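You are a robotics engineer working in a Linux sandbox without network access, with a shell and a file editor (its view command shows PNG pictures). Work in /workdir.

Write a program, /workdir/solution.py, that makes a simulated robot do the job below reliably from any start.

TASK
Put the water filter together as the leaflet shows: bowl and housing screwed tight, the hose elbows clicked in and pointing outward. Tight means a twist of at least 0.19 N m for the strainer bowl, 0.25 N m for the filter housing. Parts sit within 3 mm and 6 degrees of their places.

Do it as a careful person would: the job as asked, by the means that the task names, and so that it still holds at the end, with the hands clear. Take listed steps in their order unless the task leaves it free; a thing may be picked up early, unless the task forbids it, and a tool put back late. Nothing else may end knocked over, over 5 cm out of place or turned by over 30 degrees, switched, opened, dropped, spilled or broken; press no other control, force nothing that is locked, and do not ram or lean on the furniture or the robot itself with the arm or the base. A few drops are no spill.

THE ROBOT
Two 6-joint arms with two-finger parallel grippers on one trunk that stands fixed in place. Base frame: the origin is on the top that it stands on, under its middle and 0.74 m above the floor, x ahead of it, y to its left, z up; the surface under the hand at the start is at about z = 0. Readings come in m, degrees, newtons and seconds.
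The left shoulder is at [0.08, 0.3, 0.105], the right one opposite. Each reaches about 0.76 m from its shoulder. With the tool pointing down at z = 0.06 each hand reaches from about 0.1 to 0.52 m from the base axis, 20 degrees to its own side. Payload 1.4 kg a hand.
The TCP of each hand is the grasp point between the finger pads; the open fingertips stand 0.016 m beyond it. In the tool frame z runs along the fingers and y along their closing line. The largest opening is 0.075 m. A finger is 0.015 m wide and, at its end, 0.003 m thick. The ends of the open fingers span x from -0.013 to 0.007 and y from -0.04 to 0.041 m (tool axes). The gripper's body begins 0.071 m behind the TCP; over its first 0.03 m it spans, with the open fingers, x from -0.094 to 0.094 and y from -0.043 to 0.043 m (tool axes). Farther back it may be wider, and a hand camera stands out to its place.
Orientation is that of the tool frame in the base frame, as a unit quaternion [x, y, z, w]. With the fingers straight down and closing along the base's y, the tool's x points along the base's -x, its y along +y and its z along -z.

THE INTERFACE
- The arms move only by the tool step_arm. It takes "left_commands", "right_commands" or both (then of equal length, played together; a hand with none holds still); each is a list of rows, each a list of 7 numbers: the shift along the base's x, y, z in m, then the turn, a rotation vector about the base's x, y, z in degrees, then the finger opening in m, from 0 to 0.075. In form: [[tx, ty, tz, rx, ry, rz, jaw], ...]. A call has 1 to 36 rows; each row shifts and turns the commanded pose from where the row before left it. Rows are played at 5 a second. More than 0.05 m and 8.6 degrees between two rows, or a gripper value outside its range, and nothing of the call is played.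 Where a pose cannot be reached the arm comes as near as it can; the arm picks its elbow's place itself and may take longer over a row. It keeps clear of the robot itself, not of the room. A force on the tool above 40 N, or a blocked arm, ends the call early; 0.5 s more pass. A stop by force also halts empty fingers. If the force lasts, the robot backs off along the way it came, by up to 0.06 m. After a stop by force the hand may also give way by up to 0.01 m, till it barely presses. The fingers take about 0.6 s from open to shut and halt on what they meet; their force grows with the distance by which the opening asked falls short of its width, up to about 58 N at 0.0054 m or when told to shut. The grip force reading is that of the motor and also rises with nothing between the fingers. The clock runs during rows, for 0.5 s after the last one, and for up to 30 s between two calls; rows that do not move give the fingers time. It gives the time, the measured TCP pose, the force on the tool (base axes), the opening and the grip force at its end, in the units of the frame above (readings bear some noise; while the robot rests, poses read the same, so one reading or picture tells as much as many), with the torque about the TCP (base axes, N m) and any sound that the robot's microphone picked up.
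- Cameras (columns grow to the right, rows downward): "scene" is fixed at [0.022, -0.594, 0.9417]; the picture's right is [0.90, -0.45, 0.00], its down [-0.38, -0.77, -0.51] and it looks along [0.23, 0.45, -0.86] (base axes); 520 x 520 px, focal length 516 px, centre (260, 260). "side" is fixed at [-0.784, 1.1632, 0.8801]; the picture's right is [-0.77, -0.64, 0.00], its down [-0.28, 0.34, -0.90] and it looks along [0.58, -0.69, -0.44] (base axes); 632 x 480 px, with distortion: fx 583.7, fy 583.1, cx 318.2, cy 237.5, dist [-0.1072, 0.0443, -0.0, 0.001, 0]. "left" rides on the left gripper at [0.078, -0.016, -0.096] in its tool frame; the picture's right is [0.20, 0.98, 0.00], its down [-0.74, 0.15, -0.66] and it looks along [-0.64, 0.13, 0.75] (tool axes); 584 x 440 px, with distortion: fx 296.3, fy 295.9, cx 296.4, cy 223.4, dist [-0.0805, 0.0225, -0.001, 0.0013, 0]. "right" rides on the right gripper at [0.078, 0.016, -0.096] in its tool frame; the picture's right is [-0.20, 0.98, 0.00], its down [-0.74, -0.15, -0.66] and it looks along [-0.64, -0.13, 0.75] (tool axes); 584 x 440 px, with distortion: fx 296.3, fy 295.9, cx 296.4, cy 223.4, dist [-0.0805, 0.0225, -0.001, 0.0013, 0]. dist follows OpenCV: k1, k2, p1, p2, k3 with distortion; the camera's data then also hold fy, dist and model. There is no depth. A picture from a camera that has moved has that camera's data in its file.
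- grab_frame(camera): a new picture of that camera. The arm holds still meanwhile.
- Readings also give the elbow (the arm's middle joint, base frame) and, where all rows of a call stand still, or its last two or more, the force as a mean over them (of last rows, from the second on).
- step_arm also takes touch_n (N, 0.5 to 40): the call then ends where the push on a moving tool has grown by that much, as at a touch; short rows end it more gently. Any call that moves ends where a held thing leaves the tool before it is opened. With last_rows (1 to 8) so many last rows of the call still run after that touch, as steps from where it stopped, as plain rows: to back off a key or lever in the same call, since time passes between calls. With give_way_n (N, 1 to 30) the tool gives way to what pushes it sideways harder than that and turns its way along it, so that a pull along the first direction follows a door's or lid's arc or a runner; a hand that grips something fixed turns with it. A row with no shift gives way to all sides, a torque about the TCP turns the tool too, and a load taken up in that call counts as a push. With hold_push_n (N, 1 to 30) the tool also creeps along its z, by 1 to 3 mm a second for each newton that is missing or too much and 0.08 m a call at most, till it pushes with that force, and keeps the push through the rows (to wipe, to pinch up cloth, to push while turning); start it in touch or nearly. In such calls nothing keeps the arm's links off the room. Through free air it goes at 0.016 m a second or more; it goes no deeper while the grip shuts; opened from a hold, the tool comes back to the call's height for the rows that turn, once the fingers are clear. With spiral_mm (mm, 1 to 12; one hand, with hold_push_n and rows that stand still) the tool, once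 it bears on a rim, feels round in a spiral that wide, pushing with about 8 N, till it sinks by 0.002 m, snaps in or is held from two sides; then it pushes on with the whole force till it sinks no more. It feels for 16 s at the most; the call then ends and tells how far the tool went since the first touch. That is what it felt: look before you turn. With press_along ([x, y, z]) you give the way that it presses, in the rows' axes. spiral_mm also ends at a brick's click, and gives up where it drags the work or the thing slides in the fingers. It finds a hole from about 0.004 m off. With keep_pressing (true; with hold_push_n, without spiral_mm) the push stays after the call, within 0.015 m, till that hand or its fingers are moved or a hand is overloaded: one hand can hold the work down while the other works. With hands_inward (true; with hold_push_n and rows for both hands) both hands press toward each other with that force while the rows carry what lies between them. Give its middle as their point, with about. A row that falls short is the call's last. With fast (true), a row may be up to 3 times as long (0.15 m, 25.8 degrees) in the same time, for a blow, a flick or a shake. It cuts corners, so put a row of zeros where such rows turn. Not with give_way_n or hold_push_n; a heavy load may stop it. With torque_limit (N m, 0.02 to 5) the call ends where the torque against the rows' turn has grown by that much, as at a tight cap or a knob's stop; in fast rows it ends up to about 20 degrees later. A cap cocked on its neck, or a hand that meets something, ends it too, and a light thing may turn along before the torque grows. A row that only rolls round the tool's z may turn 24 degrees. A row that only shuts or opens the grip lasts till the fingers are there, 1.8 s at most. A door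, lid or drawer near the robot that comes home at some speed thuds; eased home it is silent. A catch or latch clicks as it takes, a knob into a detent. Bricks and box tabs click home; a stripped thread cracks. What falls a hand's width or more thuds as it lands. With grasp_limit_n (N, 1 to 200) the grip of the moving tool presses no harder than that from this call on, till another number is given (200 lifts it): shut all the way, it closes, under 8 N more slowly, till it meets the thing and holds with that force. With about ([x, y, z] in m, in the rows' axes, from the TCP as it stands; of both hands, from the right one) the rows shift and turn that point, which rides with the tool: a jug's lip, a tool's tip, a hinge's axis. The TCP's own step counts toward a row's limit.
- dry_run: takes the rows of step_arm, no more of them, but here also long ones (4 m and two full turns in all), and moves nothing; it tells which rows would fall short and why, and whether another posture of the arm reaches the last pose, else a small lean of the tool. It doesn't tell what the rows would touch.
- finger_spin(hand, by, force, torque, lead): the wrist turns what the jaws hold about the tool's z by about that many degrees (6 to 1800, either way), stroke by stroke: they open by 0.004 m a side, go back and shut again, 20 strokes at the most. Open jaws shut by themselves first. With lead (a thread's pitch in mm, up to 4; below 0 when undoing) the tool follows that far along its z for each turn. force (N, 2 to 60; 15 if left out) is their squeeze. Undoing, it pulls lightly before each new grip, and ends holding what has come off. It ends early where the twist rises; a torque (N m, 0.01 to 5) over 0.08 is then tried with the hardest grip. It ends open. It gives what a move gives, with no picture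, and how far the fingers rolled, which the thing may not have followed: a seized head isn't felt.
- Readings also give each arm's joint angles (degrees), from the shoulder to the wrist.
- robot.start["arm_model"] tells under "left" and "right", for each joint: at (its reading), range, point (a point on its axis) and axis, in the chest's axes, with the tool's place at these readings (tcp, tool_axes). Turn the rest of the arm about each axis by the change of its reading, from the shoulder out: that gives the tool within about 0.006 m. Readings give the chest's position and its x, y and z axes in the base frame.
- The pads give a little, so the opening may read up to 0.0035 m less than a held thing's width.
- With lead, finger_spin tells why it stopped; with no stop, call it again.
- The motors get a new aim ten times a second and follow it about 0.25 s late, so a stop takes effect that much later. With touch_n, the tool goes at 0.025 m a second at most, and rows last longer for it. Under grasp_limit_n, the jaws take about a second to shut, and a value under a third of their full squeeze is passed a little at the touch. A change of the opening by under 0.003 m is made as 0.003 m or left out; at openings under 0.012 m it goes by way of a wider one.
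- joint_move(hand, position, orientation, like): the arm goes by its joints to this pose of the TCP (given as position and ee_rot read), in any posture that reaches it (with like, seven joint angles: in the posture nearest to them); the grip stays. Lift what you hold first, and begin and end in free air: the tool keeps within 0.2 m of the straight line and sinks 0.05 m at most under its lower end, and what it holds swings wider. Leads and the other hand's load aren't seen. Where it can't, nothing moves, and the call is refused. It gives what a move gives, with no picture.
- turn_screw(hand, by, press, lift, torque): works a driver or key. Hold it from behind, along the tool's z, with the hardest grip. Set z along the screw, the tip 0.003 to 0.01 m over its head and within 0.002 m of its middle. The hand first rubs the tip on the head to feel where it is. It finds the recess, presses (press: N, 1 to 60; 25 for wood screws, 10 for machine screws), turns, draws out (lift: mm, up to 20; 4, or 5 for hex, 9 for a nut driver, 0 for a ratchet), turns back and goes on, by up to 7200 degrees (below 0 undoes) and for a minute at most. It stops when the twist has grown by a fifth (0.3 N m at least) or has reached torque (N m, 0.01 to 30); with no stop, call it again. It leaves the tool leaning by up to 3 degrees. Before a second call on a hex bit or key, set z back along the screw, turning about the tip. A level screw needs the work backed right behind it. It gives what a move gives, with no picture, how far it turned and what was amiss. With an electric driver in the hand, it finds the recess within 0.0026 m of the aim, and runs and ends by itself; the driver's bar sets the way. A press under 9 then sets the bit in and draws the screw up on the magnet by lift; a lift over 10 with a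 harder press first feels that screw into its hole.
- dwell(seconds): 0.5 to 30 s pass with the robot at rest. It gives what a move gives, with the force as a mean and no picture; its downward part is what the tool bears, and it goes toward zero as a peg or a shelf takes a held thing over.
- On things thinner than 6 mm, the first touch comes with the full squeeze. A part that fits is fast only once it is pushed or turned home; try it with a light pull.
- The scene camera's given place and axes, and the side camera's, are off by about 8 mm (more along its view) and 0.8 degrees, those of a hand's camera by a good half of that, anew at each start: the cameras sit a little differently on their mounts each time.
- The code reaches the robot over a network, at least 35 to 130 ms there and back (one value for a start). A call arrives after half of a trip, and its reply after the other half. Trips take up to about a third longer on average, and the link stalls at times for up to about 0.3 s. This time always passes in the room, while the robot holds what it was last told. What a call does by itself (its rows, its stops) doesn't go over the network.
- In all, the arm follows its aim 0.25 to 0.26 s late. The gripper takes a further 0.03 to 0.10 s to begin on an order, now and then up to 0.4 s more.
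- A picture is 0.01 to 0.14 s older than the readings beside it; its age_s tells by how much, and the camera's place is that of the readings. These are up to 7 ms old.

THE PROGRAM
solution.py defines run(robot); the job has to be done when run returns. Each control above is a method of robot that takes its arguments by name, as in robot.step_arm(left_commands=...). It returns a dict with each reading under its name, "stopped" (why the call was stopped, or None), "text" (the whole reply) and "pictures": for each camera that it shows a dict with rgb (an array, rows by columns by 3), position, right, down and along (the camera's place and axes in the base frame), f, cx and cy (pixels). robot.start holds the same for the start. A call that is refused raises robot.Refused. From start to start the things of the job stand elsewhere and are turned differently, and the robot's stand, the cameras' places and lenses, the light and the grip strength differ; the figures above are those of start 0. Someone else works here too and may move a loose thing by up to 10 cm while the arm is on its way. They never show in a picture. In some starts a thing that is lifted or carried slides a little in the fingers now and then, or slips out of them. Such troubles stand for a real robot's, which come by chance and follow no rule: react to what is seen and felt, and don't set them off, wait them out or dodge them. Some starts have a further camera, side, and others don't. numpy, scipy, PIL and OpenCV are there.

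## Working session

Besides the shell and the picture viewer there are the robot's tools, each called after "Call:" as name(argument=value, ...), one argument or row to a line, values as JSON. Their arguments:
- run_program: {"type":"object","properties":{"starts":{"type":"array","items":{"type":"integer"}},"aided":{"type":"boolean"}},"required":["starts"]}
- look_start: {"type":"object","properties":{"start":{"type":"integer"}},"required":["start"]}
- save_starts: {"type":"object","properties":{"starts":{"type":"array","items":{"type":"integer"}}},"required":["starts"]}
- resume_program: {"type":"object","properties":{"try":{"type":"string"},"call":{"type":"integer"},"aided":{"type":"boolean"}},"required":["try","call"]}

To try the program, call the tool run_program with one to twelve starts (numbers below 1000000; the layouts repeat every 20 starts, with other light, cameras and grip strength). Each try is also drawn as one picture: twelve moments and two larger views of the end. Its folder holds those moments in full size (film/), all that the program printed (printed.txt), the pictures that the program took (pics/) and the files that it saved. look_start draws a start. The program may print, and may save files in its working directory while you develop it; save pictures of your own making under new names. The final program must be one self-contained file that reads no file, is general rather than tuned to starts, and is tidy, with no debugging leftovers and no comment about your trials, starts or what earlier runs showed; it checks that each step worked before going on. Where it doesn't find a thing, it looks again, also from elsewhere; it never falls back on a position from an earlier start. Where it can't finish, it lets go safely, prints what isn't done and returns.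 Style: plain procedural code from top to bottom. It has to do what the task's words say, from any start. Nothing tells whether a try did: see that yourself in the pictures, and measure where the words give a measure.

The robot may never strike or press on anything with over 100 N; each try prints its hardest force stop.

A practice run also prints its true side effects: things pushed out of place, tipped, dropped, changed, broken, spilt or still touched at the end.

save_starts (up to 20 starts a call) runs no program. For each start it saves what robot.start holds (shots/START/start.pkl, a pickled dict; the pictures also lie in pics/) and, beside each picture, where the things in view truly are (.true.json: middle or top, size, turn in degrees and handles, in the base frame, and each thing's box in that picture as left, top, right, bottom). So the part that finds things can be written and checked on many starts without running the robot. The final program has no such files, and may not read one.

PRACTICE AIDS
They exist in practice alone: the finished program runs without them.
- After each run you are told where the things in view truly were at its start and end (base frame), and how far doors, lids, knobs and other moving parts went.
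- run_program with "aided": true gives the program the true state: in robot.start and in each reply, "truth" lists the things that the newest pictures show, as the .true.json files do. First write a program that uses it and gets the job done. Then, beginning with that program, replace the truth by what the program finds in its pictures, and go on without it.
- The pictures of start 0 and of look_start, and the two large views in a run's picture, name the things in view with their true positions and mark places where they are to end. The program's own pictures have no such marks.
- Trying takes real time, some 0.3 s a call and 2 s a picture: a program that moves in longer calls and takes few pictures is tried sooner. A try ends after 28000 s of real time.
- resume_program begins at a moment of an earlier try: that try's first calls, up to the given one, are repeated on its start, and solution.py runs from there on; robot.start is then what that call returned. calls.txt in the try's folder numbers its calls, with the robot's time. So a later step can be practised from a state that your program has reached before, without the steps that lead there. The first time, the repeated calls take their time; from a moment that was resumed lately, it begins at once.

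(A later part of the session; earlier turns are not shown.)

```bash
cd /workdir/dev; cat src/50_head.py src/55_parts.py src/58_space.py
```

```text
# ---------------------------------------------------------------- the filter head
# Its frame lies on the bench under its middle, with x from IN to OUT.

HEAD_TOP = 0.042
PORT = {"green elbow": -0.124, "orange elbow": 0.124}
# x, radius and top of the threaded boss; radius and top of its spigot; radius of the spigot's dark bore
SMALL_BOSS = (-0.048, 0.019, 0.054, 0.009, 0.064, 0.0056)
LARGE_BOSS = (0.045, 0.023, 0.058, 0.006, 0.068, 0.0026)
BOARD = box((-0.172, -0.06, 0), (0.172, 0.06, 0.012))
HEAD_BODY = box((-0.148, -0.036, 0), (0.148, 0.036, HEAD_TOP))
BOSSES = [solid for x, r, top, rs, tip, _ in (SMALL_BOSS, LARGE_BOSS)
          for solid in (tube(r, HEAD_TOP, top, x), tube(rs, top, tip, x))]


def head_outline(eye):
    flat, raised = [], []
    for x, tone in ((PORT["green elbow"], GREEN), (PORT["orange elbow"], RED)):
        flat += [circle(x, 0, HEAD_TOP, 0.014, tone, 40), circle(x, 0, HEAD_TOP, 0.0067, -np.array(tone), 20)]
    for x, _, top, radius, tip, bore in (SMALL_BOSS, LARGE_BOSS):
        foot = circle(x, 0, top, radius, LIGHT)
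        raised += [circle(x, 0, tip, bore, DARK, 20), foot[facing(foot, eye) > 0.2],
                   flanks(x, 0, top + 0.001, tip - 0.003, radius, WHITE, eye, 4)]
    rounding = 0.003
    for out, across, length in (((1, 0, 0), 0.148, 0.028), ((-1, 0, 0), 0.148, 0.028),
                                ((0, 1, 0), 0.036, 0.14), ((0, -1, 0), 0.036, 0.14)):
        out = np.array(out, float)
        along = np.cross(UP, out)
        far = eye @ out < across
        middle = out * (across - rounding) + UP * (HEAD_TOP - rounding if far else 0.012 + rounding)
        normal = unit(np.cross(along, eye - middle))
        normal *= np.sign(normal @ out)
        middle = middle + normal * rounding
        flat.append(segment(middle - along * length, middle + along * length, normal, GREY, int(length / 0.0045)))
    screws = np.vstack([circle(x, y, 0.012, 0.0041, GREY, 10) for x in (-0.159, 0.159) for y in (-0.048, 0.048)])
    flat = np.vstack(flat + [screws[~hidden(screws[:, :3], eye, [HEAD_BODY], 2 * MM)]])
    return np.vstack([flat[~hidden(flat[:, :3], eye, BOSSES, 2 * MM)]] + raised)


def head_marks(view):
    """What may be the head's coloured rings and white spigots: a list of each,
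    with the pixel, the place along the head and the height."""
    light, red, blue = colours(view)
    grey = (blue > 0.25) & (red < -0.05) & (light < -0.1)
    rings, spigots = [], []
    for name, mask in (("green elbow", (red < -0.55) & (blue < 0.6)), ("orange elbow", (red > 0.25) & (blue < 0.1)),
                       ("spigot", (blue > 0.2) & (red > -0.35) & (light > -0.1))):
        for patch in blobs(mask & ~view["mask"], 20)[:20]:
            rim = cv2.convexHull(patch)[:, 0].astype(float)
            middle = (rim.max(0) + rim.min(0)) / 2
            size = np.ptp(on_level(view, rim, HEAD_TOP), axis=0)[:2]
            if size.max() > 0.045 or lookup(grey, middle + 1.4 * (rim - middle), False).mean() < 0.5:
                continue
            if name == "spigot":
                spigots += [(middle, boss[0], boss[4] - 0.004) for boss in (SMALL_BOSS, LARGE_BOSS)]
            elif size.min() > 0.019:
                rings.append((middle, PORT[name], HEAD_TOP))
    return rings, spigots


def head_guesses(view):
    """The poses that pairs of marks give for the head, those from marks far apart first."""
    eye = camera_of(view)[:3, 3]
    rings, spigots = head_marks(view)
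    guesses = []
    for k, (pixel, x, z) in enumerate(rings):
        for other_pixel, other_x, other_z in rings[:k] + spigots:
            a, b = on_level(view, pixel, z)[0], on_level(view, other_pixel, other_z)[0]
            scale = abs(other_x - x) / (norm((b - a)[:2]) + 1e-6)
            if 0.8 < scale < 1.25:
                R = axes(UP, (b - a) * (other_x - x))
                guesses.append((-abs(other_x - x), frame(R, eye + scale * (a - eye) - R @ [x, 0, z])))
    return [pose for _, pose in sorted(guesses, key=lambda guess: guess[0])[:4]]


def sight_head(view, screens=(), sure=True):
    """Measures the head in a view and keeps that for the calibration. Returns the
    measured pose in the camera's axes, or None."""
    camera = camera_of(view)
    starts = [] if sure else [(pose, spread(15 * MM, 5 * DEG), (12, 9, 6, 4, 2, 2)) for pose in head_guesses(view)]
    if "head" in things:
        starts.append((things["head"], spread(4 * MM, 1.5 * DEG), (7, 4, 2, 2)))
    for start, prior, reaches in starts:
        pose, info, share, count = fit_pose(start, prior, head_outline, [(view, camera, screens, 0)], reaches)
        if share > 0.72 and count > 80:
            seen = inv(camera) @ pose
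            things.setdefault("head", frame(axes(UP, pose[:3, 0]), pose[:3, 3] * [1, 1, 0]))
            job["sightings"].append(dict(hand=view["hand"], q=view["q"], drift=view["drift"], seen=seen, info=info,
                                         share=share, count=count))
            return seen
    return None


def calibrate():
    """Fits both arms' errors and the head's place to all sightings of the head."""
    offset = {"left": 3, "right": 33}
    for _ in range(3):
        x = np.r_[0, 0, 0, arms["left"]["error"], arms["right"]["error"]]
        H = np.diag(1 / np.r_[1, 1, 1, ERROR_SPREAD, ERROR_SPREAD] ** 2)
        g = H @ (np.r_[0, 0, 0, ERROR_USUAL, ERROR_USUAL] - x)
        for s in job["sightings"]:
            def misfit(error):
                return difference(s["seen"], inv(camera_of(s, error)) @ things["head"])
            error = arms[s["hand"]]["error"]
            r = misfit(error)
            if "slope" not in s or abs(error - s["at"]).max() > DEG:
                s["at"], s["slope"] = error, np.array([misfit(error + 1e-6 * e) - r for e in np.eye(30)]).T / 1e-6
            J = np.zeros((6, 63))
            J[0, 0] = J[1, 1] = J[5, 2] = 1
            J[:, offset[s["hand"]]:offset[s["hand"]] + 30] = s["slope"]
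            joints = s["slope"][:, ZERO] * 0.05 * DEG
            W = s["info"] @ np.linalg.inv(np.eye(6) + (joints @ joints.T + np.diag([0.15 * MM] * 3 + [0.04 * DEG] * 3) ** 2) @ s["info"])
            s["misfit"], s["chi"] = r, r @ W @ r
            W = W / (1 + s["chi"] / 30) if s.get("fitted") else W
            s["fitted"] = True
            H += J.T @ W @ J
            g -= J.T @ W @ r
        step = np.linalg.solve(H, g)
        things["head"] = things["head"] @ shift(step[0], step[1]) @ turned(Z, step[2])
        for hand, arm in arms.items():
            arm["error"] = arm["error"] + step[offset[hand]:offset[hand] + 30]


# ---------------------------------------------------------------- the parts and what else is on the bench
# A part's frame lies in the end that goes down, with z along its axis; an elbow's spout points along x.

GAUZE, BOWL, RING, CARTRIDGE, HOUSING = "gauze strainer", "strainer bowl", "seal ring", "filter cartridge", "filter housing"
ELBOWS = tuple(PORT)
BLOCK, REST, LEAFLET = "elbow block", "seal rest", "leaflet"
PARTS = (GAUZE, BOWL, RING, CARTRIDGE, HOUSING) + ELBOWS
SIZE = {GAUZE: (0.013, 0.04), BOWL: (0.024, 0.058), RING: (0.0285, 0.004), CARTRIDGE: (0.019, 0.08), HOUSING: (0.0285, 0.098)}
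STEM, SPOUT = 0.019, shift(z=0.0364) @ turned(Y, 90 * DEG)
ELBOW = [tube(0.0102, STEM, 0.047), tube(0.006, 0, STEM)] + placed(SPOUT, [tube(0.0056, 0, 0.0377)])
FACE = turned(X, -26.4 * DEG)
SOLIDS = {name: [tube(radius, 0, height)] for name, (radius, height) in SIZE.items()} | dict.fromkeys(ELBOWS, ELBOW) | {
    "head": [BOARD, HEAD_BODY] + BOSSES,
    BLOCK: [box((-0.07, -0.03, 0), (0.07, 0.03, 0.026))],
    REST: [box((-0.04, -0.035, 0), (0.04, 0.035, 0.008)), box((-0.007, -0.035, 0), (0.007, 0.035, 0.018))],
    LEAFLET: placed(FACE, [box((-0.21, 0, 0), (0.21, 0.06, 0.3))]) + [box((-0.21, 0.07, 0), (0.21, 0.2, 0.14))]}
MIDDLE = {name: solids[0][1][:3, 3] for name, solids in SOLIDS.items()} | dict.fromkeys(ELBOWS, np.array([0.007, 0, 0.029]))
MIDDLE[LEAFLET] = np.zeros(3)


def capped_outline(name, cap, body, bore, cap_tone, body_tone, eye):
    """A round part with a cap of another colour on each end."""
    radius, height = SIZE[name]
    rows = [unhidden(lathe([(radius, z), (radius, z + cap)], cap_tone, eye, 0.002), eye,
                     [tube(body - 0.0015, cap + MM, height - cap - MM), tube(radius, height - cap - z, height - z)])
            for z in (0, height - cap)]
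    rows.append(unhidden(flanks(0, 0, cap + MM, height - cap - MM, body, body_tone, eye, 12), eye,
                         [tube(radius - MM, z, z + cap - MM) for z in (0, height - cap + MM)]))
    if bore and abs(unit(eye - MIDDLE[name])[2]) > 0.35:
        rows.append(circle(0, 0, height * (eye[2] > height / 2), bore, DARK, 24))
    return np.vstack(rows)


def elbow_outline(tone, eye):
    body, stem, spout = ELBOW
    barbs = lathe([(-0.0053, 0.014), (0.0053, 0.0347), (0.0047, 0.0377)], tone, apply(inv(SPOUT), eye), 0.002)
    return np.vstack([
        unhidden(lathe([(0.0101, STEM), (0.0101, 0.045), (0.0083, 0.0468)], tone, eye, 0.002), eye, [stem, spout]),
        unhidden(lathe([(0.0046, 0), (0.006, 0.0014), (-0.006, STEM)], WHITE, eye, 0.002), eye, [body, spout]),
        unhidden(moved(SPOUT, barbs), eye, [body, stem])])


def outline_of(name):
    """The function that gives a thing's outline as seen from an eye in its own frame."""
    def outline(eye):
        if name in ELBOWS:
            return elbow_outline(GREEN if name == ELBOWS[0] else RED, eye)
        if name == GAUZE:
            return capped_outline(name, 0.003, 0.0123, 0.0092, WHITE, GREY, eye)
        if name == CARTRIDGE:
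            return capped_outline(name, 0.005, 0.0182, 0, DARK, WHITE, eye)
        if name == BOWL:
            return lathe([(0.0213, 0.0007), (0.0213, 0.0573)], GREY, eye)
        if name == HOUSING:
            rows = lathe([(0.0285, 0), (0.0285, 0.0938), (0.0245, 0.098)], BLUE, eye)
            return np.vstack([rows, circle(0, 0, 0, 0.0235, DARK)]) if unit(eye)[2] < -0.25 else rows
        if name == RING:
            bore = np.vstack([circle(0, 0, z, 0.0234, GREEN, 48) for z in (0, 0.004)])
            bore[:, 6:9] *= -1
            bore[:, 9:] *= -1
            return np.vstack([lathe([(0.0285, 0), (0.0285, 0.004)], RED, eye),
                              bore[(facing(bore, eye) < 0) == ((bore[:, 2] > 0.002) == (eye[2] > 0.002))]])
        if name == BLOCK:
            return np.vstack([box_outline(SOLIDS[name][0], WOODY, eye, 0.005)]
                             + [circle(x, 0, 0.026, 0.0066, DARK, 16) for x in (-0.035, 0.035)])
        if name == REST:
            return np.vstack([unhidden(box_outline(SOLIDS[name][0], WOODY, eye, 0.003), eye, SOLIDS[name][1:])]
                             + [segment((x, -0.015, 0.018), (x, 0.015, 0.018), (np.sign(x), 0, 0), LIGHT, 14)
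                                for x in (-0.0067, 0.0067)])
        return moved(FACE, np.vstack([segment((-0.21, 0, 0), (0.21, 0, 0), -UP, GREY, 50)]
                                     + [segment((x, 0, 0), (x, 0, 0.12), (np.sign(x), 0, 0), WHITE, 16) for x in (-0.21, 0.21)]))
    return outline


def ways_to_rest(name):
    """The poses in which a thing can stay on the bench, about its middle, each with
    the range of turns in which it looks different."""
    if name in ELBOWS:
        lying = [shift(z=0.0092) @ turned(Y, 7.5 * DEG) @ turned(X, a * DEG) @ shift(*-MIDDLE[name]) for a in (-90, 90)]
        return [(pose, 360) for pose in lying + [shift(-MIDDLE[name][0])]]
    if name in SIZE and name != RING:
        radius, height = SIZE[name]
        lying = shift(z=radius) @ turned(Y, 90 * DEG) @ shift(z=-height / 2)
        if name == HOUSING:
            return [(lying, 360), (shift(), 1), (shift(z=height) @ turned(X, math.pi), 1)]
        return [(lying, 180), (shift(), 1)]
    return {RING: [(shift(z=0.018), 1), (shift(), 1)], LEAFLET: [(turned(Z, -150 * DEG), 120)]}.get(name, [(shift(), 180)])


def colour_mask(name, view):
    """The pixels that have the thing's colour."""
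    light, red, blue = colours(view)
    if name == ELBOWS[0]:
        return (red < -0.5) & (blue < 0.6)
    if name == ELBOWS[1]:
        return (red > 0.22) & (blue < -0.22) & (red + blue < 0.35)
    if name == RING:
        return (red > 0.5) & (red + blue > 0.35)
    if name == HOUSING:
        return blue > 0.85
    if name in (BLOCK, REST):
        return (red > 0.06) & (red < 0.36) & (blue < -0.12)
    if name == LEAFLET:
        return (blue > 0.25) & (blue < 0.8) & (light > -0.45)
    return (blue > 0.18) & (blue < 0.8) & (red > -0.55) & (red < 0.05)


def middle_of(name):
    return apply(things[name], MIDDLE[name])


# ---------------------------------------------------------------- moving without bumping

ROOM_TO_SPARE = 0.015
TRAVEL_HEIGHT = 0.09
PARKED = np.radians([30, -20, 12, -8, 0, 0])
JOINT_REACH = np.array([0.35, 0.35, 0.3, 0.22, 0.16, 0.11])


def solids_of(without=()):
    """The solids of all known things, held ones too."""
    for hand, arm in arms.items():
        if arm["load"]:
            things[arm["load"]] = tool_now(hand) @ arm["in hand"]
    return [solid for name, pose in things.items() if name not in without for solid in placed(pose, SOLIDS[name])]


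def obstacles(hand, without=(), parked=False):
    """All that this arm must keep clear of, with room for what has not been found yet.
    With parked, the other arm is taken to be out of the way."""
    solids = [box((-0.5, -1.5, -0.5), (1.5, 1.5, job["level"] - 0.005))] + fixed_solids() + solids_of((*without, arms[hand]["load"]))
    solids += placed(base_of(OTHER[hand]), [tube(0.08, 0, 0.4)]) if parked else arm_solids(OTHER[hand])
    if LEAFLET not in things:
        solids += placed(shift(0.43) @ turned(Z, -90 * DEG) @ FACE, [box((-0.45, 0, -0.1), (0.45, 0.4, 0.3))])
    if job["unknown"]:
        solids.append(box((0.1, -0.7, 0), (0.8, 0.7, job["unknown"])))
    return solids


def clearance(hand, q, gap, solids, load=None, cap=0.02):
    """For each row of joint angles, how far the arm, the hand and the points of its
    load stay from the solids and from the upper arm."""
    frames = true_links(hand, q, 0.0, arms[hand]["error"])
    tool = frames[-1]
    tips = FINGER_POINTS[:, 2] > -0.01
    groups = [(tool, finger_points(side, gap)[part], pad) for side in (-1, 1) for part, pad in ((tips, -0.004), (~tips, 0.0))]
    groups += [(tool, GRIPPER_POINTS, 0.003), (tool, skin(camera_solids(hand), 0.015), 0.006), (frames[4], LIMB_POINTS[4], 0.005)]
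    groups += [] if load is None else [(tool, load, 0.0)]
    own = [nearness(inv(frames[1]) @ poses, points, LIMBS[1], cap + pad) - pad for poses, points, pad in groups]
    groups += [(frames[k], LIMB_POINTS[k], 0.008) for k in (2, 3)] + [(frames[1], UPPER_ARM_POINTS, 0.008)]
    return np.min(own + [nearness(poses, points, solids, cap + pad) - pad for poses, points, pad in groups], 0)


def load_points(hand):
    arm = arms[hand]
    return skin(placed(arm["in hand"], SOLIDS[arm["load"]]), 0.012) if arm["load"] else None


def route(hand, goal, gaps):
    """Joint angles to pass on a way to the goal that is clear for these finger gaps, the goal last;
    None if there is none. Away from its ends the way keeps its distance and stays above the loose parts."""
    arm, random = arms[hand], job["random"]
    solids, load = obstacles(hand), load_points(hand)
    hanging = np.vstack([hand_corners(hand, max(gaps))] + ([] if load is None else [load]))
    wanted, growth, slack = np.array([(TRAVEL_HEIGHT, 0.35, 0.006)] + [(ROOM_TO_SPARE, 0.1, 0.001)] * len(gaps)).T

    def room(q):
        heights = apply(tool_at(hand, q), hanging)[..., 2].min(1)
        return np.transpose([heights] + [clearance(hand, q, gap, solids, load) for gap in gaps])

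    ends = np.array([arm["aim"], goal])
    at_ends = room(ends)

    def clear(q):
        away = norm((q[:, None] - ends) * JOINT_REACH)[..., None]
        return np.all(room(q) > np.minimum((at_ends + np.maximum(away - 0.01, 0) * growth).min(1), wanted) - slack, 1)

    def leg_is_clear(a, b):
        return clear(np.linspace(a, b, int(norm((b - a) * JOINT_REACH) / 0.008) + 3)).all()

    if leg_is_clear(*ends):
        return [goal]
    for count in (60, 200):
        tools = tool_at(hand, ends)
        raised = joints_for(hand, np.array([shift(*(UP * up - back * T[:3, 2])) @ T for T in tools
                                            for up in (0, 0.03, 0.06, 0.1) for back in (0, 0.03, 0.06) if up + back]))
        mixed = ends[0] + (ends[1] - ends[0]) * np.clip(random.uniform(-0.3, 1.3, (count, 1)), 0, 1)
        mixed[:, 1:] += (PARKED[1:] - mixed[:, 1:]) * random.uniform(0, 1, (count, 1)) * (random.random((count, 5)) < 0.8)
        nodes = np.vstack([raised, np.clip(mixed + random.normal(0, count / 1200, (count, 6)), LOW + 0.06, HIGH - 0.06)])
        nodes = nodes[joint_margin(nodes) > 2 * DEG]
        nodes = np.vstack([ends, nodes[clear(nodes)]])
        cost = norm((nodes[:, None] - nodes) * JOINT_REACH) + 0.04
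        cost[0, 1] = cost[1, 0] = np.inf
        checked = set()
        for _ in range(2 * count):
            before = dijkstra(cost, indices=0, return_predecessors=True)[1]
            if before[1] < 0:
                break
            way = [1]
            while way[0] != 0:
                way.insert(0, before[way[0]])
            for a, b in zip(way, way[1:]):
                if (a, b) not in checked and not leg_is_clear(nodes[a], nodes[b]):
                    cost[a, b] = cost[b, a] = np.inf
                    break
                checked.add((a, b))
            else:
                return list(nodes[way[1:]])
    return None


def go(hand, goal, jaw=None):
    """Takes the arm to these joint angles by a clear way; the jaws take their new opening
    where there is most room. Tells whether it got there."""
    arm = arms[hand]
    gaps = [arm["gap"]] + [jaw] * (jaw is not None and abs(jaw - arm["gap"]) > 0.002)
    stops = route(hand, goal, gaps)
    if stops is None:
        return False
    path = [arm["aim"]] + [q for a, b in zip([arm["aim"]] + stops, stops) for q in joint_line(hand, a, b)]
    if len(gaps) > 1:
        room = np.min([clearance(hand, np.array(path), gap, obstacles(hand)) for gap in np.linspace(*gaps, 4)], 0)
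        k = room.argmax()
        if k and play(hand, path[1:k + 1])["cut"]:
            return False
        set_jaw(hand, jaw, grasp_limit_n=30)
        path = path[k:]
    cut = play(hand, path, rest=3)["cut"]
    mend_aim(hand)
    return not cut


def park(hand):
    s = SIDE[hand]
    goal = PARKED * [s, 1, 1, 1, s, s]
    return abs(arms[hand]["aim"] - goal).max() < 2 * DEG or go(hand, goal)
```

```bash
cd /workdir/dev; cat src/60_look.py src/65_survey.py src/70_grasp.py
```

```text
# ---------------------------------------------------------------- choosing where to look from

CELLS = np.array([[x, y, 0.02] for x in np.arange(0.09, 0.64, 0.03) for y in np.arange(-0.555, 0.56, 0.03)])


def in_sight(view, cameras, points, reach):
    """Which points fall in the free field of a camera at each of these poses."""
    local = apply(inv(cameras), points)
    return (local[..., 2] > 0.06) & (norm(local) < reach) & ~lookup(view["mask"], pixels(view, local), True)


def screens_in(view, without=()):
    """The solids that may hide something in a view."""
    return solids_of(without) + view["robot"]


def view_options(hand, points, weights, aims, distances, slopes, bonus, without):
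    """Clear places for this hand's camera, as (merit, hand, joint angles), best first."""
    arm, random, count = arms[hand], job["random"], 4000
    slope, around = np.radians(random.uniform(*slopes, count)), random.uniform(-math.pi, math.pi, count)
    way = np.c_[np.cos(slope) * np.cos(around), np.cos(slope) * np.sin(around), -np.sin(slope)]
    ray = np.c_[random.uniform(-0.45, 0.45, count), random.uniform(-0.5, -0.2, count), np.ones(count)]
    distance = random.uniform(*distances, count)
    cameras = (frame(axes(way, UP), aims[random.integers(len(aims), size=count)] - way * distance[:, None])
               @ turned(Z, random.uniform(-math.pi, math.pi, count)) @ inv(frame(axes(ray, (1, 0, 0)))))
    q = joints_for(hand, cameras @ inv(mount_of(hand)))
    keep = np.flatnonzero(joint_margin(q) > 3 * DEG)[:700]
    solids = obstacles(hand)
    keep = keep[clearance(hand, q[keep], 0.0, solids) > ROOM_TO_SPARE]
    q, cameras, eyes = q[keep], cameras[keep], cameras[keep, :3, 3]
    view = dict(arm["lens"], hand=hand, gap=0.0)
    view["mask"] = hand_mask(view, 14)
    seen = in_sight(view, cameras, points, distances[1] + 0.1)
    merit = bonus(hand, q, eyes) - 0.5 * (distance[keep] - distances[0]) - 0.1 * norm((q - arm["aim"]) * JOINT_REACH)
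    best = np.argsort(-(seen @ weights + merit))[:60]
    shares = (seen[best] & ~hidden(points, eyes[best, None], solids_of(without) + fixed_solids() + arm_solids(OTHER[hand]), 2 * MM)) @ weights
    return [(share + merit[k], hand, q[k]) for share, k in zip(shares, best) if share > 0]


def look_at(hands, points, distances, slopes=(35, 80), weights=None, aims=None, bonus=None, without=()):
    """Takes one of the cameras to where it sees most of the points, with distances and slopes
    of its line of sight in these ranges. Returns the view, or None."""
    weights = np.full(len(points), 1 / len(points)) if weights is None else weights
    aims = points.mean(0)[None] if aims is None else aims
    options = [option for hand in hands for option in
               view_options(hand, points, weights, aims, distances, slopes, bonus or (lambda *_: 0.0), without)]
    for _, hand, q in sorted(options, key=lambda option: -option[0])[:4]:
        if go(hand, q, 0.0):
            return snap(hand)
    return None


def from_another_side(target, views, worth=0.6):
    """A bonus for eyes that look at the target across the lines of sight of these views."""
    def bonus(hand, q, eyes):
        sines = [norm(np.cross(unit(eyes - target), unit(camera_of(view)[:3, 3] - target))) for view in views]
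        return worth * np.min(sines, 0) if views else 0.0
    return bonus


def free_hands():
    return [hand for hand, arm in arms.items() if not arm["load"]]


def look_further(unseen):
    """A view of as much as may be of the bench's cells that still have weight; these then lose it."""
    if unseen.sum() < 1e-6:
        return None
    aims = CELLS[job["random"].choice(len(CELLS), 200, p=unseen / unseen.sum())]
    view = look_at(free_hands(), CELLS, (0.22, 0.32), (40, 85), unseen / min(unseen.sum(), 150 * unseen.max()), aims)
    if view is not None:
        seen = in_sight(dict(view, mask=hand_mask(view, 20)), camera_of(view), CELLS, 0.42)
        seen &= ~hidden(CELLS, camera_of(view)[:3, 3], screens_in(view))
        view["gain"] = np.count_nonzero(unseen[seen])
        unseen[seen] = 0
    return view


# ---------------------------------------------------------------- finding things

def extent_of(name):
    return 0.45 if name == LEAFLET else 2 * max(max(half) for _, _, half in SOLIDS[name]) + 0.01 * (name in ELBOWS)


def sight_of(view, name, slack):
    """A view with what fit_pose needs to look for this thing in it."""
    without = (RING, REST) if name in (RING, REST) else (name,)
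    return view, camera_of(view), screens_in(view, without), slack


def seeds_of(name, view):
    """Places on the bench where patches of the thing's colour lie that no known thing explains."""
    uv = np.argwhere((colour_mask(name, view) & ~view["mask"])[::3, ::3])[:, ::-1] * 3
    if len(uv) < 4:
        return []
    eye, height = camera_of(view)[:3, 3], 0.0 if name == LEAFLET else min(extent_of(name) / 3, 0.025)
    places = on_level(view, uv, height)
    keep = (abs(places[:, :2] - [0.37, 0]) < [0.36, 0.66]).all(1) & (norm(places - eye) < 0.5)
    unlike = ("head", BLOCK, REST) if name in ELBOWS + (RING, HOUSING) else (RING,) if name == REST else ()
    screens = screens_in(view, (name, *unlike))
    keep[keep] = ~hidden(places[keep], eye, screens, 3 * MM)
    mask = np.zeros(view["mask"][::3, ::3].shape, bool)
    mask[uv[keep, 1] // 3, uv[keep, 0] // 3] = True
    seeds = []
    for patch in blobs(mask, 4)[:5]:
        places = on_level(view, 3 * patch, height)
        nearest = places[np.argmin(norm(places - eye))]
        seed = nearest if name == LEAFLET else np.median(places, 0)
        area = len(patch) * (3 * norm(seed - eye) / view["f"]) ** 2
        if area > 0.05 * extent_of(name) ** 2 * (0.3 if name == LEAFLET else 1):
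            seeds.append((len(patch), seed))
    return seeds


def spot(name, view, seed, count=3):
    """The resting poses about the seed whose outlines match the picture best, with their scores."""
    camera, outline, extent = camera_of(view), outline_of(name), extent_of(name)
    back, step = inv(camera), min(extent / 14, 0.012)
    grid = np.arange(-0.6 * extent, 0.601 * extent, step)
    shifts = np.array([[x, y, 0] for x in grid for y in grid])
    coarse = step * view["f"] / norm(seed - camera[:3, 3])
    logs = cv2.GaussianBlur(np.log(view["rgb"].astype(np.float32) + 12), (0, 0), 0.3 * coarse + 0.3)
    logs[view["mask"]] = np.nan
    found = []
    for rest, turns in ways_to_rest(name):
        for turn in np.radians(np.arange(0, turns, 4 if name == LEAFLET else 10)):
            pose = shift(seed[0], seed[1]) @ turned(Z, turn) @ rest
            rows = outline(apply(inv(pose), camera[:3, 3]))
            rows = rows[::len(rows) // 70 + 1]
            across = project_edges(view, back @ pose, rows)[1] * (0.45 * coarse + 0.5)
            uv = pixels(view, apply(back @ pose, rows[:, :3]) + (shifts @ back[:3, :3].T)[:, None])
            contrast = np.nan_to_num(((lookup(logs, uv - across, np.nan) - lookup(logs, uv + across, np.nan)) * rows[:, 9:]).sum(-1))
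            scores = (contrast / (abs(contrast) + 0.15)).mean(1)
            found.append((scores.max(), shift(*shifts[scores.argmax()]) @ pose))
    best = []
    for score, pose in sorted(found, key=lambda x: -x[0]):
        if all(norm(difference(pose, other)[3:]) > 35 * DEG or name == RING for _, other in best):
            best.append((score, pose))
    return best[:count]


def best_views(name, place, views, count=3):
    """The views that show this place best."""
    radius = 0.1 if name == LEAFLET else extent_of(name) / 2
    points = place + radius * np.array([[0, 0, 0], [1, 0, 0], [-1, 0, 0], [0, 1, 0], [0, -1, 0], [0, 0, 0.5]])
    merits = []
    for view in views:
        camera = camera_of(view)
        seen = in_sight(view, camera, points, 0.5)
        if seen.sum() > 2:
            seen &= ~hidden(points + 0.01 * UP, camera[:3, 3], screens_in(view, (name, RING, REST)))
        merits.append(seen.mean() - 1.5 * norm(place - camera[:3, 3]) if seen.sum() > 2 else -9)
    return [views[k] for k in np.argsort(merits)[::-1][:count] if merits[k] > -9]


def fit_part(name, pose, prior, sights, reaches):
    """The share of a thing's edges that fit the sights, and its pose."""
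    prior = prior + np.diag([0, 0, 0, 0, 0, 1e6 * (name in SIZE)])
    pose, _, share, count = fit_pose(pose, prior, outline_of(name), sights, reaches, 2.0 if name in (BOWL, LEAFLET) else 1.1)
    return share * min(count / 50, 1), pose


def fit_thing(name, pose, views, reaches=(12, 8, 5, 3, 2), trusted=None):
    """Fits a thing that rests about at pose to the views, wholly believing the trusted one."""
    tilt = 12 * DEG if name in ELBOWS else 3 * DEG if name in PARTS and name != BOWL else 0.3 * DEG
    rise = 6 * MM if name in PARTS and name != BOWL else 0.5 * MM
    prior = spread((0.01, 0.01, rise), (tilt, tilt, 12 * DEG), shift(*-apply(pose, MIDDLE[name])) @ pose)
    return fit_part(name, pose, prior, [sight_of(view, name, 0 if view is trusted else 1.5) for view in views], reaches)


def coloured_share(name, pose, views):
    """How much of what the thing would cover in the views has its colour."""
    points = circle(0, 0, 0.004, 0.026, RED)[:, :3] if name == RING else skin(SOLIDS[name][:1], extent_of(name) / 10)
    shares = [lookup(colour_mask(name, view), uv[~lookup(view["mask"], uv, True)], False)
              for view in views for uv in [pixels(view, apply(inv(camera_of(view)) @ pose, points))]]
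    return np.concatenate(shares + [[0]]).mean()


def centred_on_paper(pose, views):
    """The leaflet's pose, slid along its lower edge to where the views show its paper."""
    along = np.arange(-0.5, 0.501, 0.005)
    points = apply(pose @ FACE, along[:, None] * [1, 0, 0] + [0, 0, 0.012])
    votes = np.zeros(len(along))
    for view in views:
        camera = camera_of(view)
        seen = in_sight(view, camera, points, 0.55) & ~hidden(points, camera[:3, 3], screens_in(view, (LEAFLET,)), 5 * MM)
        uv = pixels(view, apply(inv(camera), points))
        votes += seen * (1.0 * lookup(colour_mask(LEAFLET, view), uv, False) - (lookup(colours(view)[2], uv, 1) < 0.15))
    width = 2 * SOLIDS[LEAFLET][0][2][0]
    return pose @ shift(along[np.argmax(np.convolve(np.sign(votes), np.ones(round(width / 0.005)), "same"))])


def is_plausible(name, pose, views):
    """Whether a fitted thing rests on something, is free of the others and has its colour."""
    points = apply(pose, skin(SOLIDS[name], extent_of(name) / 6))
    others = solids_of((name, RING, REST)) + fixed_solids()
    return coloured_share(name, pose, views) > 0.3 and (name == LEAFLET or (
        -0.008 < points[:, 2].min() < (0.062 if name == RING else 0.02) and nearness(shift()[None], points, others)[0] > -0.007))


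def find_in(name, fresh, views):
    """The best match for a thing that shows in the fresh views, checked in all views:
    the share of edges that fit, the pose, and how many views see it."""
    places = [middle_of(RING)] if name == REST and RING in things else []
    for _, seed in sorted((seed for view in fresh for seed in seeds_of(name, view)), key=lambda seed: -seed[0]):
        if all(norm(seed - place) > 0.5 * extent_of(name) for place in places) and name != REST:
            places.append(seed)
    guesses = [guess for place in places[:16] for view in best_views(name, place, views, 2) for guess in spot(name, view, place)]
    best = (0.0, None, 0)
    for score, pose in sorted(guesses, key=lambda guess: -guess[0])[:10]:
        checks = best_views(name, apply(pose, MIDDLE[name]), views) if score > 0.12 else []
        if checks:
            share, pose = fit_thing(name, pose, checks)
            if name == LEAFLET:
                share, pose = fit_thing(name, centred_on_paper(pose, views), best_views(name, pose[:3, 3], views, 5))
            if share > best[0] and is_plausible(name, pose, checks):
                best = (share, pose, len(checks))
    return best


# ---------------------------------------------------------------- getting to know the bench

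SIGHTINGS_PER_ARM = 11
SURE = {BOWL: 0.62, LEAFLET: 0.5, REST: 0.55, BLOCK: 0.6}


class Unfinished(Exception):
    """A step that can't be done."""


def require(condition, trouble):
    if not condition:
        raise Unfinished(trouble)


def is_sure(name, share):
    return share > SURE.get(name, 0.76)


def weights_about(place, radius):
    return np.exp(-norm((CELLS - place)[:, :2] / radius) ** 2) + 1e-3


def note_head(view, sure=True):
    """Improves the calibration if the view shows the head."""
    seen = sight_head(view, screens_in(view, ("head",)), sure)
    if seen is not None:
        calibrate()
    return seen


def find_head(views):
    for _ in range(3):
        unseen = weights_about([0.3, 0, 0], 0.25)
        for _ in range(8):
            view = look_further(unseen)
            if view is not None:
                views.append(view)
                if note_head(view, sure=False) is not None:
                    return
    raise Unfinished("the filter head was not found")


def learn_arm(hand, views):
    """Looks at the head from many postures, so that the calibration can tell the arm's errors."""
    def postures():
        return np.array([s["q"] for s in job["sightings"] if s["hand"] == hand]).reshape(-1, 6)

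    def unlike(hand, q, eyes):
        return 0.8 * norm((q[:, None] - np.vstack([postures(), tried])) * [1.2, 1, 1, 1, 1, 0.6]).min(1)

    tried = [arms[hand]["aim"]]
    for _ in range(2 * SIGHTINGS_PER_ARM):
        points = apply(things["head"], [[x, y, HEAD_TOP] for x in np.linspace(-0.14, 0.14, 8) for y in (-0.03, 0.03)])
        view = look_at([hand], points, (0.18, 0.3), (38, 89), bonus=unlike if len(postures()) else None, without=("head",))
        if view is not None:
            views.append(view)
            tried.append(view["q"])
            note_head(view, sure=len(postures()) > 5)
        if len(postures()) >= SIGHTINGS_PER_ARM:
            break
    require(len(postures()) > SIGHTINGS_PER_ARM / 2, f"the {hand} camera gets no good view of the filter head")
    park(hand)


def cover(unseen, views, count):
    """Adds views until the cells that have weight have been seen. Returns the new ones."""
    fresh = []
    while len(fresh) < count and (unseen > 0).sum() > 0.02 * len(CELLS):
        view = look_further(unseen)
        if view is None or view["gain"] < 4:
            break
        fresh.append(view)
    views += fresh
    return fresh


def survey():
    """Calibrates both arms and finds all things on the bench."""
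    views = []
    for hand in arms:
        park(hand)
    find_head(views)
    for hand in sorted(arms, key=lambda hand: hand != views[-1]["hand"]):
        learn_arm(hand, views)
    wanted = [LEAFLET, HOUSING, RING, REST, BLOCK, *ELBOWS, CARTRIDGE, GAUZE, BOWL]
    for attempt in range(4):
        cover(np.ones(len(CELLS)), views, 14)
        for name in list(wanted):
            share, pose, count = find_in(name, views, views)
            if is_sure(name, share) and (count > 1 or attempt > 1):
                things[name] = pose
                wanted.remove(name)
        if not wanted:
            break
    for hand in arms:
        park(hand)
    job["unknown"] = 0.0 if LEAFLET in things else job["unknown"]


# ---------------------------------------------------------------- choosing a grasp

BACK_OFF = 0.045
TOUCHING = 0.004
LEANS = (0, 12, 24, 34, 42, 50, 58, 68, 79, 90, 101, 112, 125, -12, -24, -36, -48, -58, -68, -79, -90, -101, -112, -125)
GRIP_FORCE = {GAUZE: 9, BOWL: 35, RING: 8, CARTRIDGE: 15, HOUSING: 45} | dict.fromkeys(ELBOWS, 25)


def grasp_at(line, lean, pad, width, merit):
    """A grasp that closes along the y axis of line, a frame on the part whose origin comes between
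    that point (x, z) of the pads. The tool leans from the part's axis by lean degrees."""
    pose = line @ turned(Y, (lean + 180) * DEG) @ shift(-pad[0], 0, -pad[1])
    return dict(pose=pose, width=width, opening=min(width + 0.016, OPEN), merit=merit - abs(lean) / 300)


def elbow_grasps():
    """Grasps across an upright elbow's body; from its back to its spout's tip; and, for one that
    lies awkwardly, across its body, across its spout and from end to end."""
    upright = [grasp_at(shift(z=0.036) @ turned(Z, spin), lean, (0, 0.004), 0.0202, 1)
               for spin in (0, math.pi) for lean in (0, -10, 10, -20, 20, 30, 40)]
    lengthwise = [grasp_at(shift(z=0.0364) @ turned(Z, side * (90 + 7.5 * np.sign(lean)) * DEG) @ shift(y=-side * 0.0138),
                           lean, (0.001, depth), 0.048, 1.1 - 20 * depth)
                  for side in (-1, 1) for lean in LEANS for depth in (0.008, 0.0105)]
    lying = [grasp_at(frame(axes((0, side, 0), back), place), lean, (0.001, 0.011), width, merit)
             for place, back, width, merit in (((0, 0, 0.0225), -UP, 0.0202, 0.8), ((0.028, 0, 0.0364), (1, 0, 0), 0.011, 0.6),
                                               ((0, 0, 0.0235), (1, 0, 0), 0.047, 0.7), ((0, 0, 0.0235), (-1, 0, 0), 0.047, 0.7))
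             for side in (-1, 1) for lean in (0, -15, 15, 30)]
    return upright, lengthwise, lying


def grasps_of(name):
    if name in ELBOWS:
        return sum(elbow_grasps(), [])
    radius, height = SIZE[name]
    if name == RING:
        return [grasp_at(shift(0, side * 0.026, 0.002), lean, (0.0007 + lean / 12000, 0.0135), 0.005, 1)
                for side in (-1, 1) for lean in (0, 15, 30, -15, -30)]
    return [grasp_at(shift(z=height - below), lean, (-0.001, 0.004), 2 * radius, 1 - 3 * below)
            for below in {GAUZE: (0.013,), BOWL: (0.018,)}.get(name, (0.02, 0.032)) for lean in LEANS]


def turns_of(name, pose, any_way=False):
    """The poses that are as good as this one for a grasp."""
    if name in ELBOWS and not any_way:
        return pose[None]
    if abs(pose[2, 2]) < 0.9:
        return frame(axes(pose[:3, 2], UP), pose[:3, 3]) @ turned(Z, np.radians([0, 180]))
    return pose @ turned(Z, np.radians(np.arange(0, 360, 12)))


def lowest_of(name, pose):
    return apply(pose, skin(SOLIDS[name], 0.003))[:, 2].min()


def ease_of(hand, name, grasp, poses, rise):
    """For any array of poses of a part, how easily (0 to 1) the hand comes in to hold it
    by this grasp and lifts it, or does the reverse."""
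    tools = poses.reshape(-1, 4, 4) @ grasp["pose"]
    stations = [tools, tools @ shift(z=-BACK_OFF / 2), tools @ shift(z=-BACK_OFF), shift(z=rise / 2) @ tools, shift(z=rise) @ tools]
    q = joints_for(hand, np.array(stations))
    ease = np.minimum((joint_margin(q).min(0) - 2 * DEG) / (10 * DEG), 1)
    ease *= (abs(tools[:, 2, 1]) < 0.42) & (apply(tools, hand_corners(hand, grasp["opening"]))[..., 2].min(1) > job["level"] + 0.5 * MM)
    keep = np.flatnonzero(ease > 0)
    if len(keep):
        room = clearance(hand, q[:, keep].reshape(-1, 6), grasp["opening"], obstacles(hand, (name,), parked=True))
        ease[keep] = np.minimum(ease[keep], ((room.reshape(len(q), -1).min(0) - TOUCHING) / 0.008).clip(0) ** 0.5)
    ease *= 1 - 0.05 * norm(np.nan_to_num(q[0, :, 3:]) - [-0.6, 0, 0])
    return ease.clip(0).reshape(poses.shape[:-2])


def holds_at(name, poses, rise, holds=None):
    """The hands and grasps (of holds, if given) that work at one of these poses of a part:
    (merit, hand, grasp, that pose, the pose of the given hold), best first."""
    found = []
    for merit, hand, grasp, pose, _ in holds or [(1, hand, grasp, None, None) for hand in arms for grasp in grasps_of(name)]:
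        ease = grasp["merit"] * ease_of(hand, name, grasp, poses, rise) ** 0.5
        if ease.max() > 0:
            found.append((min(merit, ease.max()), hand, grasp, poses[ease.argmax()], pose))
    return sorted(found, key=lambda hold: -hold[0])


def free_spots(name, count=24):
    """Places on the bench with room to put a part down, those near it first."""
    spots = np.vstack([middle_of(name), CELLS[abs(CELLS[:, 1]) < 0.47]]) * [1, 1, 0]
    room = nearness(frame(None, spots), np.array([[0, 0, 0.005], [0, 0, 0.03]]), solids_of((name,)) + fixed_solids(), 0.2)
    spots = spots[room > extent_of(name) / 2 + 0.025]
    chosen = []
    for spot in spots[np.argsort(norm(spots - middle_of(name)) + norm(spots - things["head"][:3, 3]))]:
        if all(norm(spot - other) > 0.055 for other in chosen):
            chosen.append(spot)
    return np.array(chosen[:2 * count]).reshape(-1, 3)


def resting_poses(name):
    """For each way in which a part can be put down: that way, and its poses at the free
    spots, with those that look alike in one row."""
    spots = free_spots(name)
    for rest, _ in ways_to_rest(name):
        upright = rest[2, 2] > 0.9
        if len(spots) and not (upright and name in ELBOWS or rest[2, 2] < -0.9 or lowest_of(name, rest) > 0.005):
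            poses = frame(None, spots)[:, None] @ turned(Z, np.radians(np.arange(0, 1 if upright else 360, 30)))
            yield rest, poses.reshape(-1, 1, 4, 4) @ turns_of(name, rest)[::1 + upright]


def relay_plan(name, first, last):
    """A way to put the part down elsewhere or turned, so that one of the last holds can take it."""
    best = dict(merit=0)
    for rest, poses in resting_poses(name):
        merits = [np.array([np.minimum(merit, grasp["merit"] * ease_of(hand, name, grasp, poses, 0.04) ** 0.5)
                            for merit, hand, grasp, *_ in holds]) for holds in (first[:6], last)]
        both = merits[0] * merits[1].max((0, 2))[:, None] * (1 + 0.3 * (rest[2, 2] > 0.9) - 0.3 * norm(poses[..., :3, 3] - middle_of(name)))
        k, n, m = np.unravel_index(both.argmax(), both.shape)
        if both.max() > best["merit"]:
            best = dict(merit=both.max(), hand=first[k][1], grasp=first[k][2], here=first[k][3], there=poses[n, m], relay=True)
    return best


def plan_for(name, target, rise):
    """How to take a part toward the target: the hand, the grasp, and the part's poses here
    and there. Where no good grasp serves at both ends, there is a place to put it down first."""
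    job["level"] = min(lowest_of(name, things[name]), 0.002)
    first = holds_at(name, turns_of(name, things[name]), 0.04)
    require(first, f"no hand can get at the {name}")
    targets = turns_of(name, target, any_way=True)
    plans = [dict(merit=merit, hand=hand, grasp=grasp, here=here, there=there, relay=False)
             for merit, hand, grasp, there, here in holds_at(name, targets, rise, first)]
    if not plans or plans[0]["merit"] < 0.35:
        last = holds_at(name, targets, rise)
        relay = relay_plan(name, first, last) if last else dict(merit=0)
        plans = [relay] if relay["merit"] > 1.5 * max([0] + [plan["merit"] for plan in plans]) else plans
    require(plans, f"no way to bring the {name} to its place")
    return plans[0]
```

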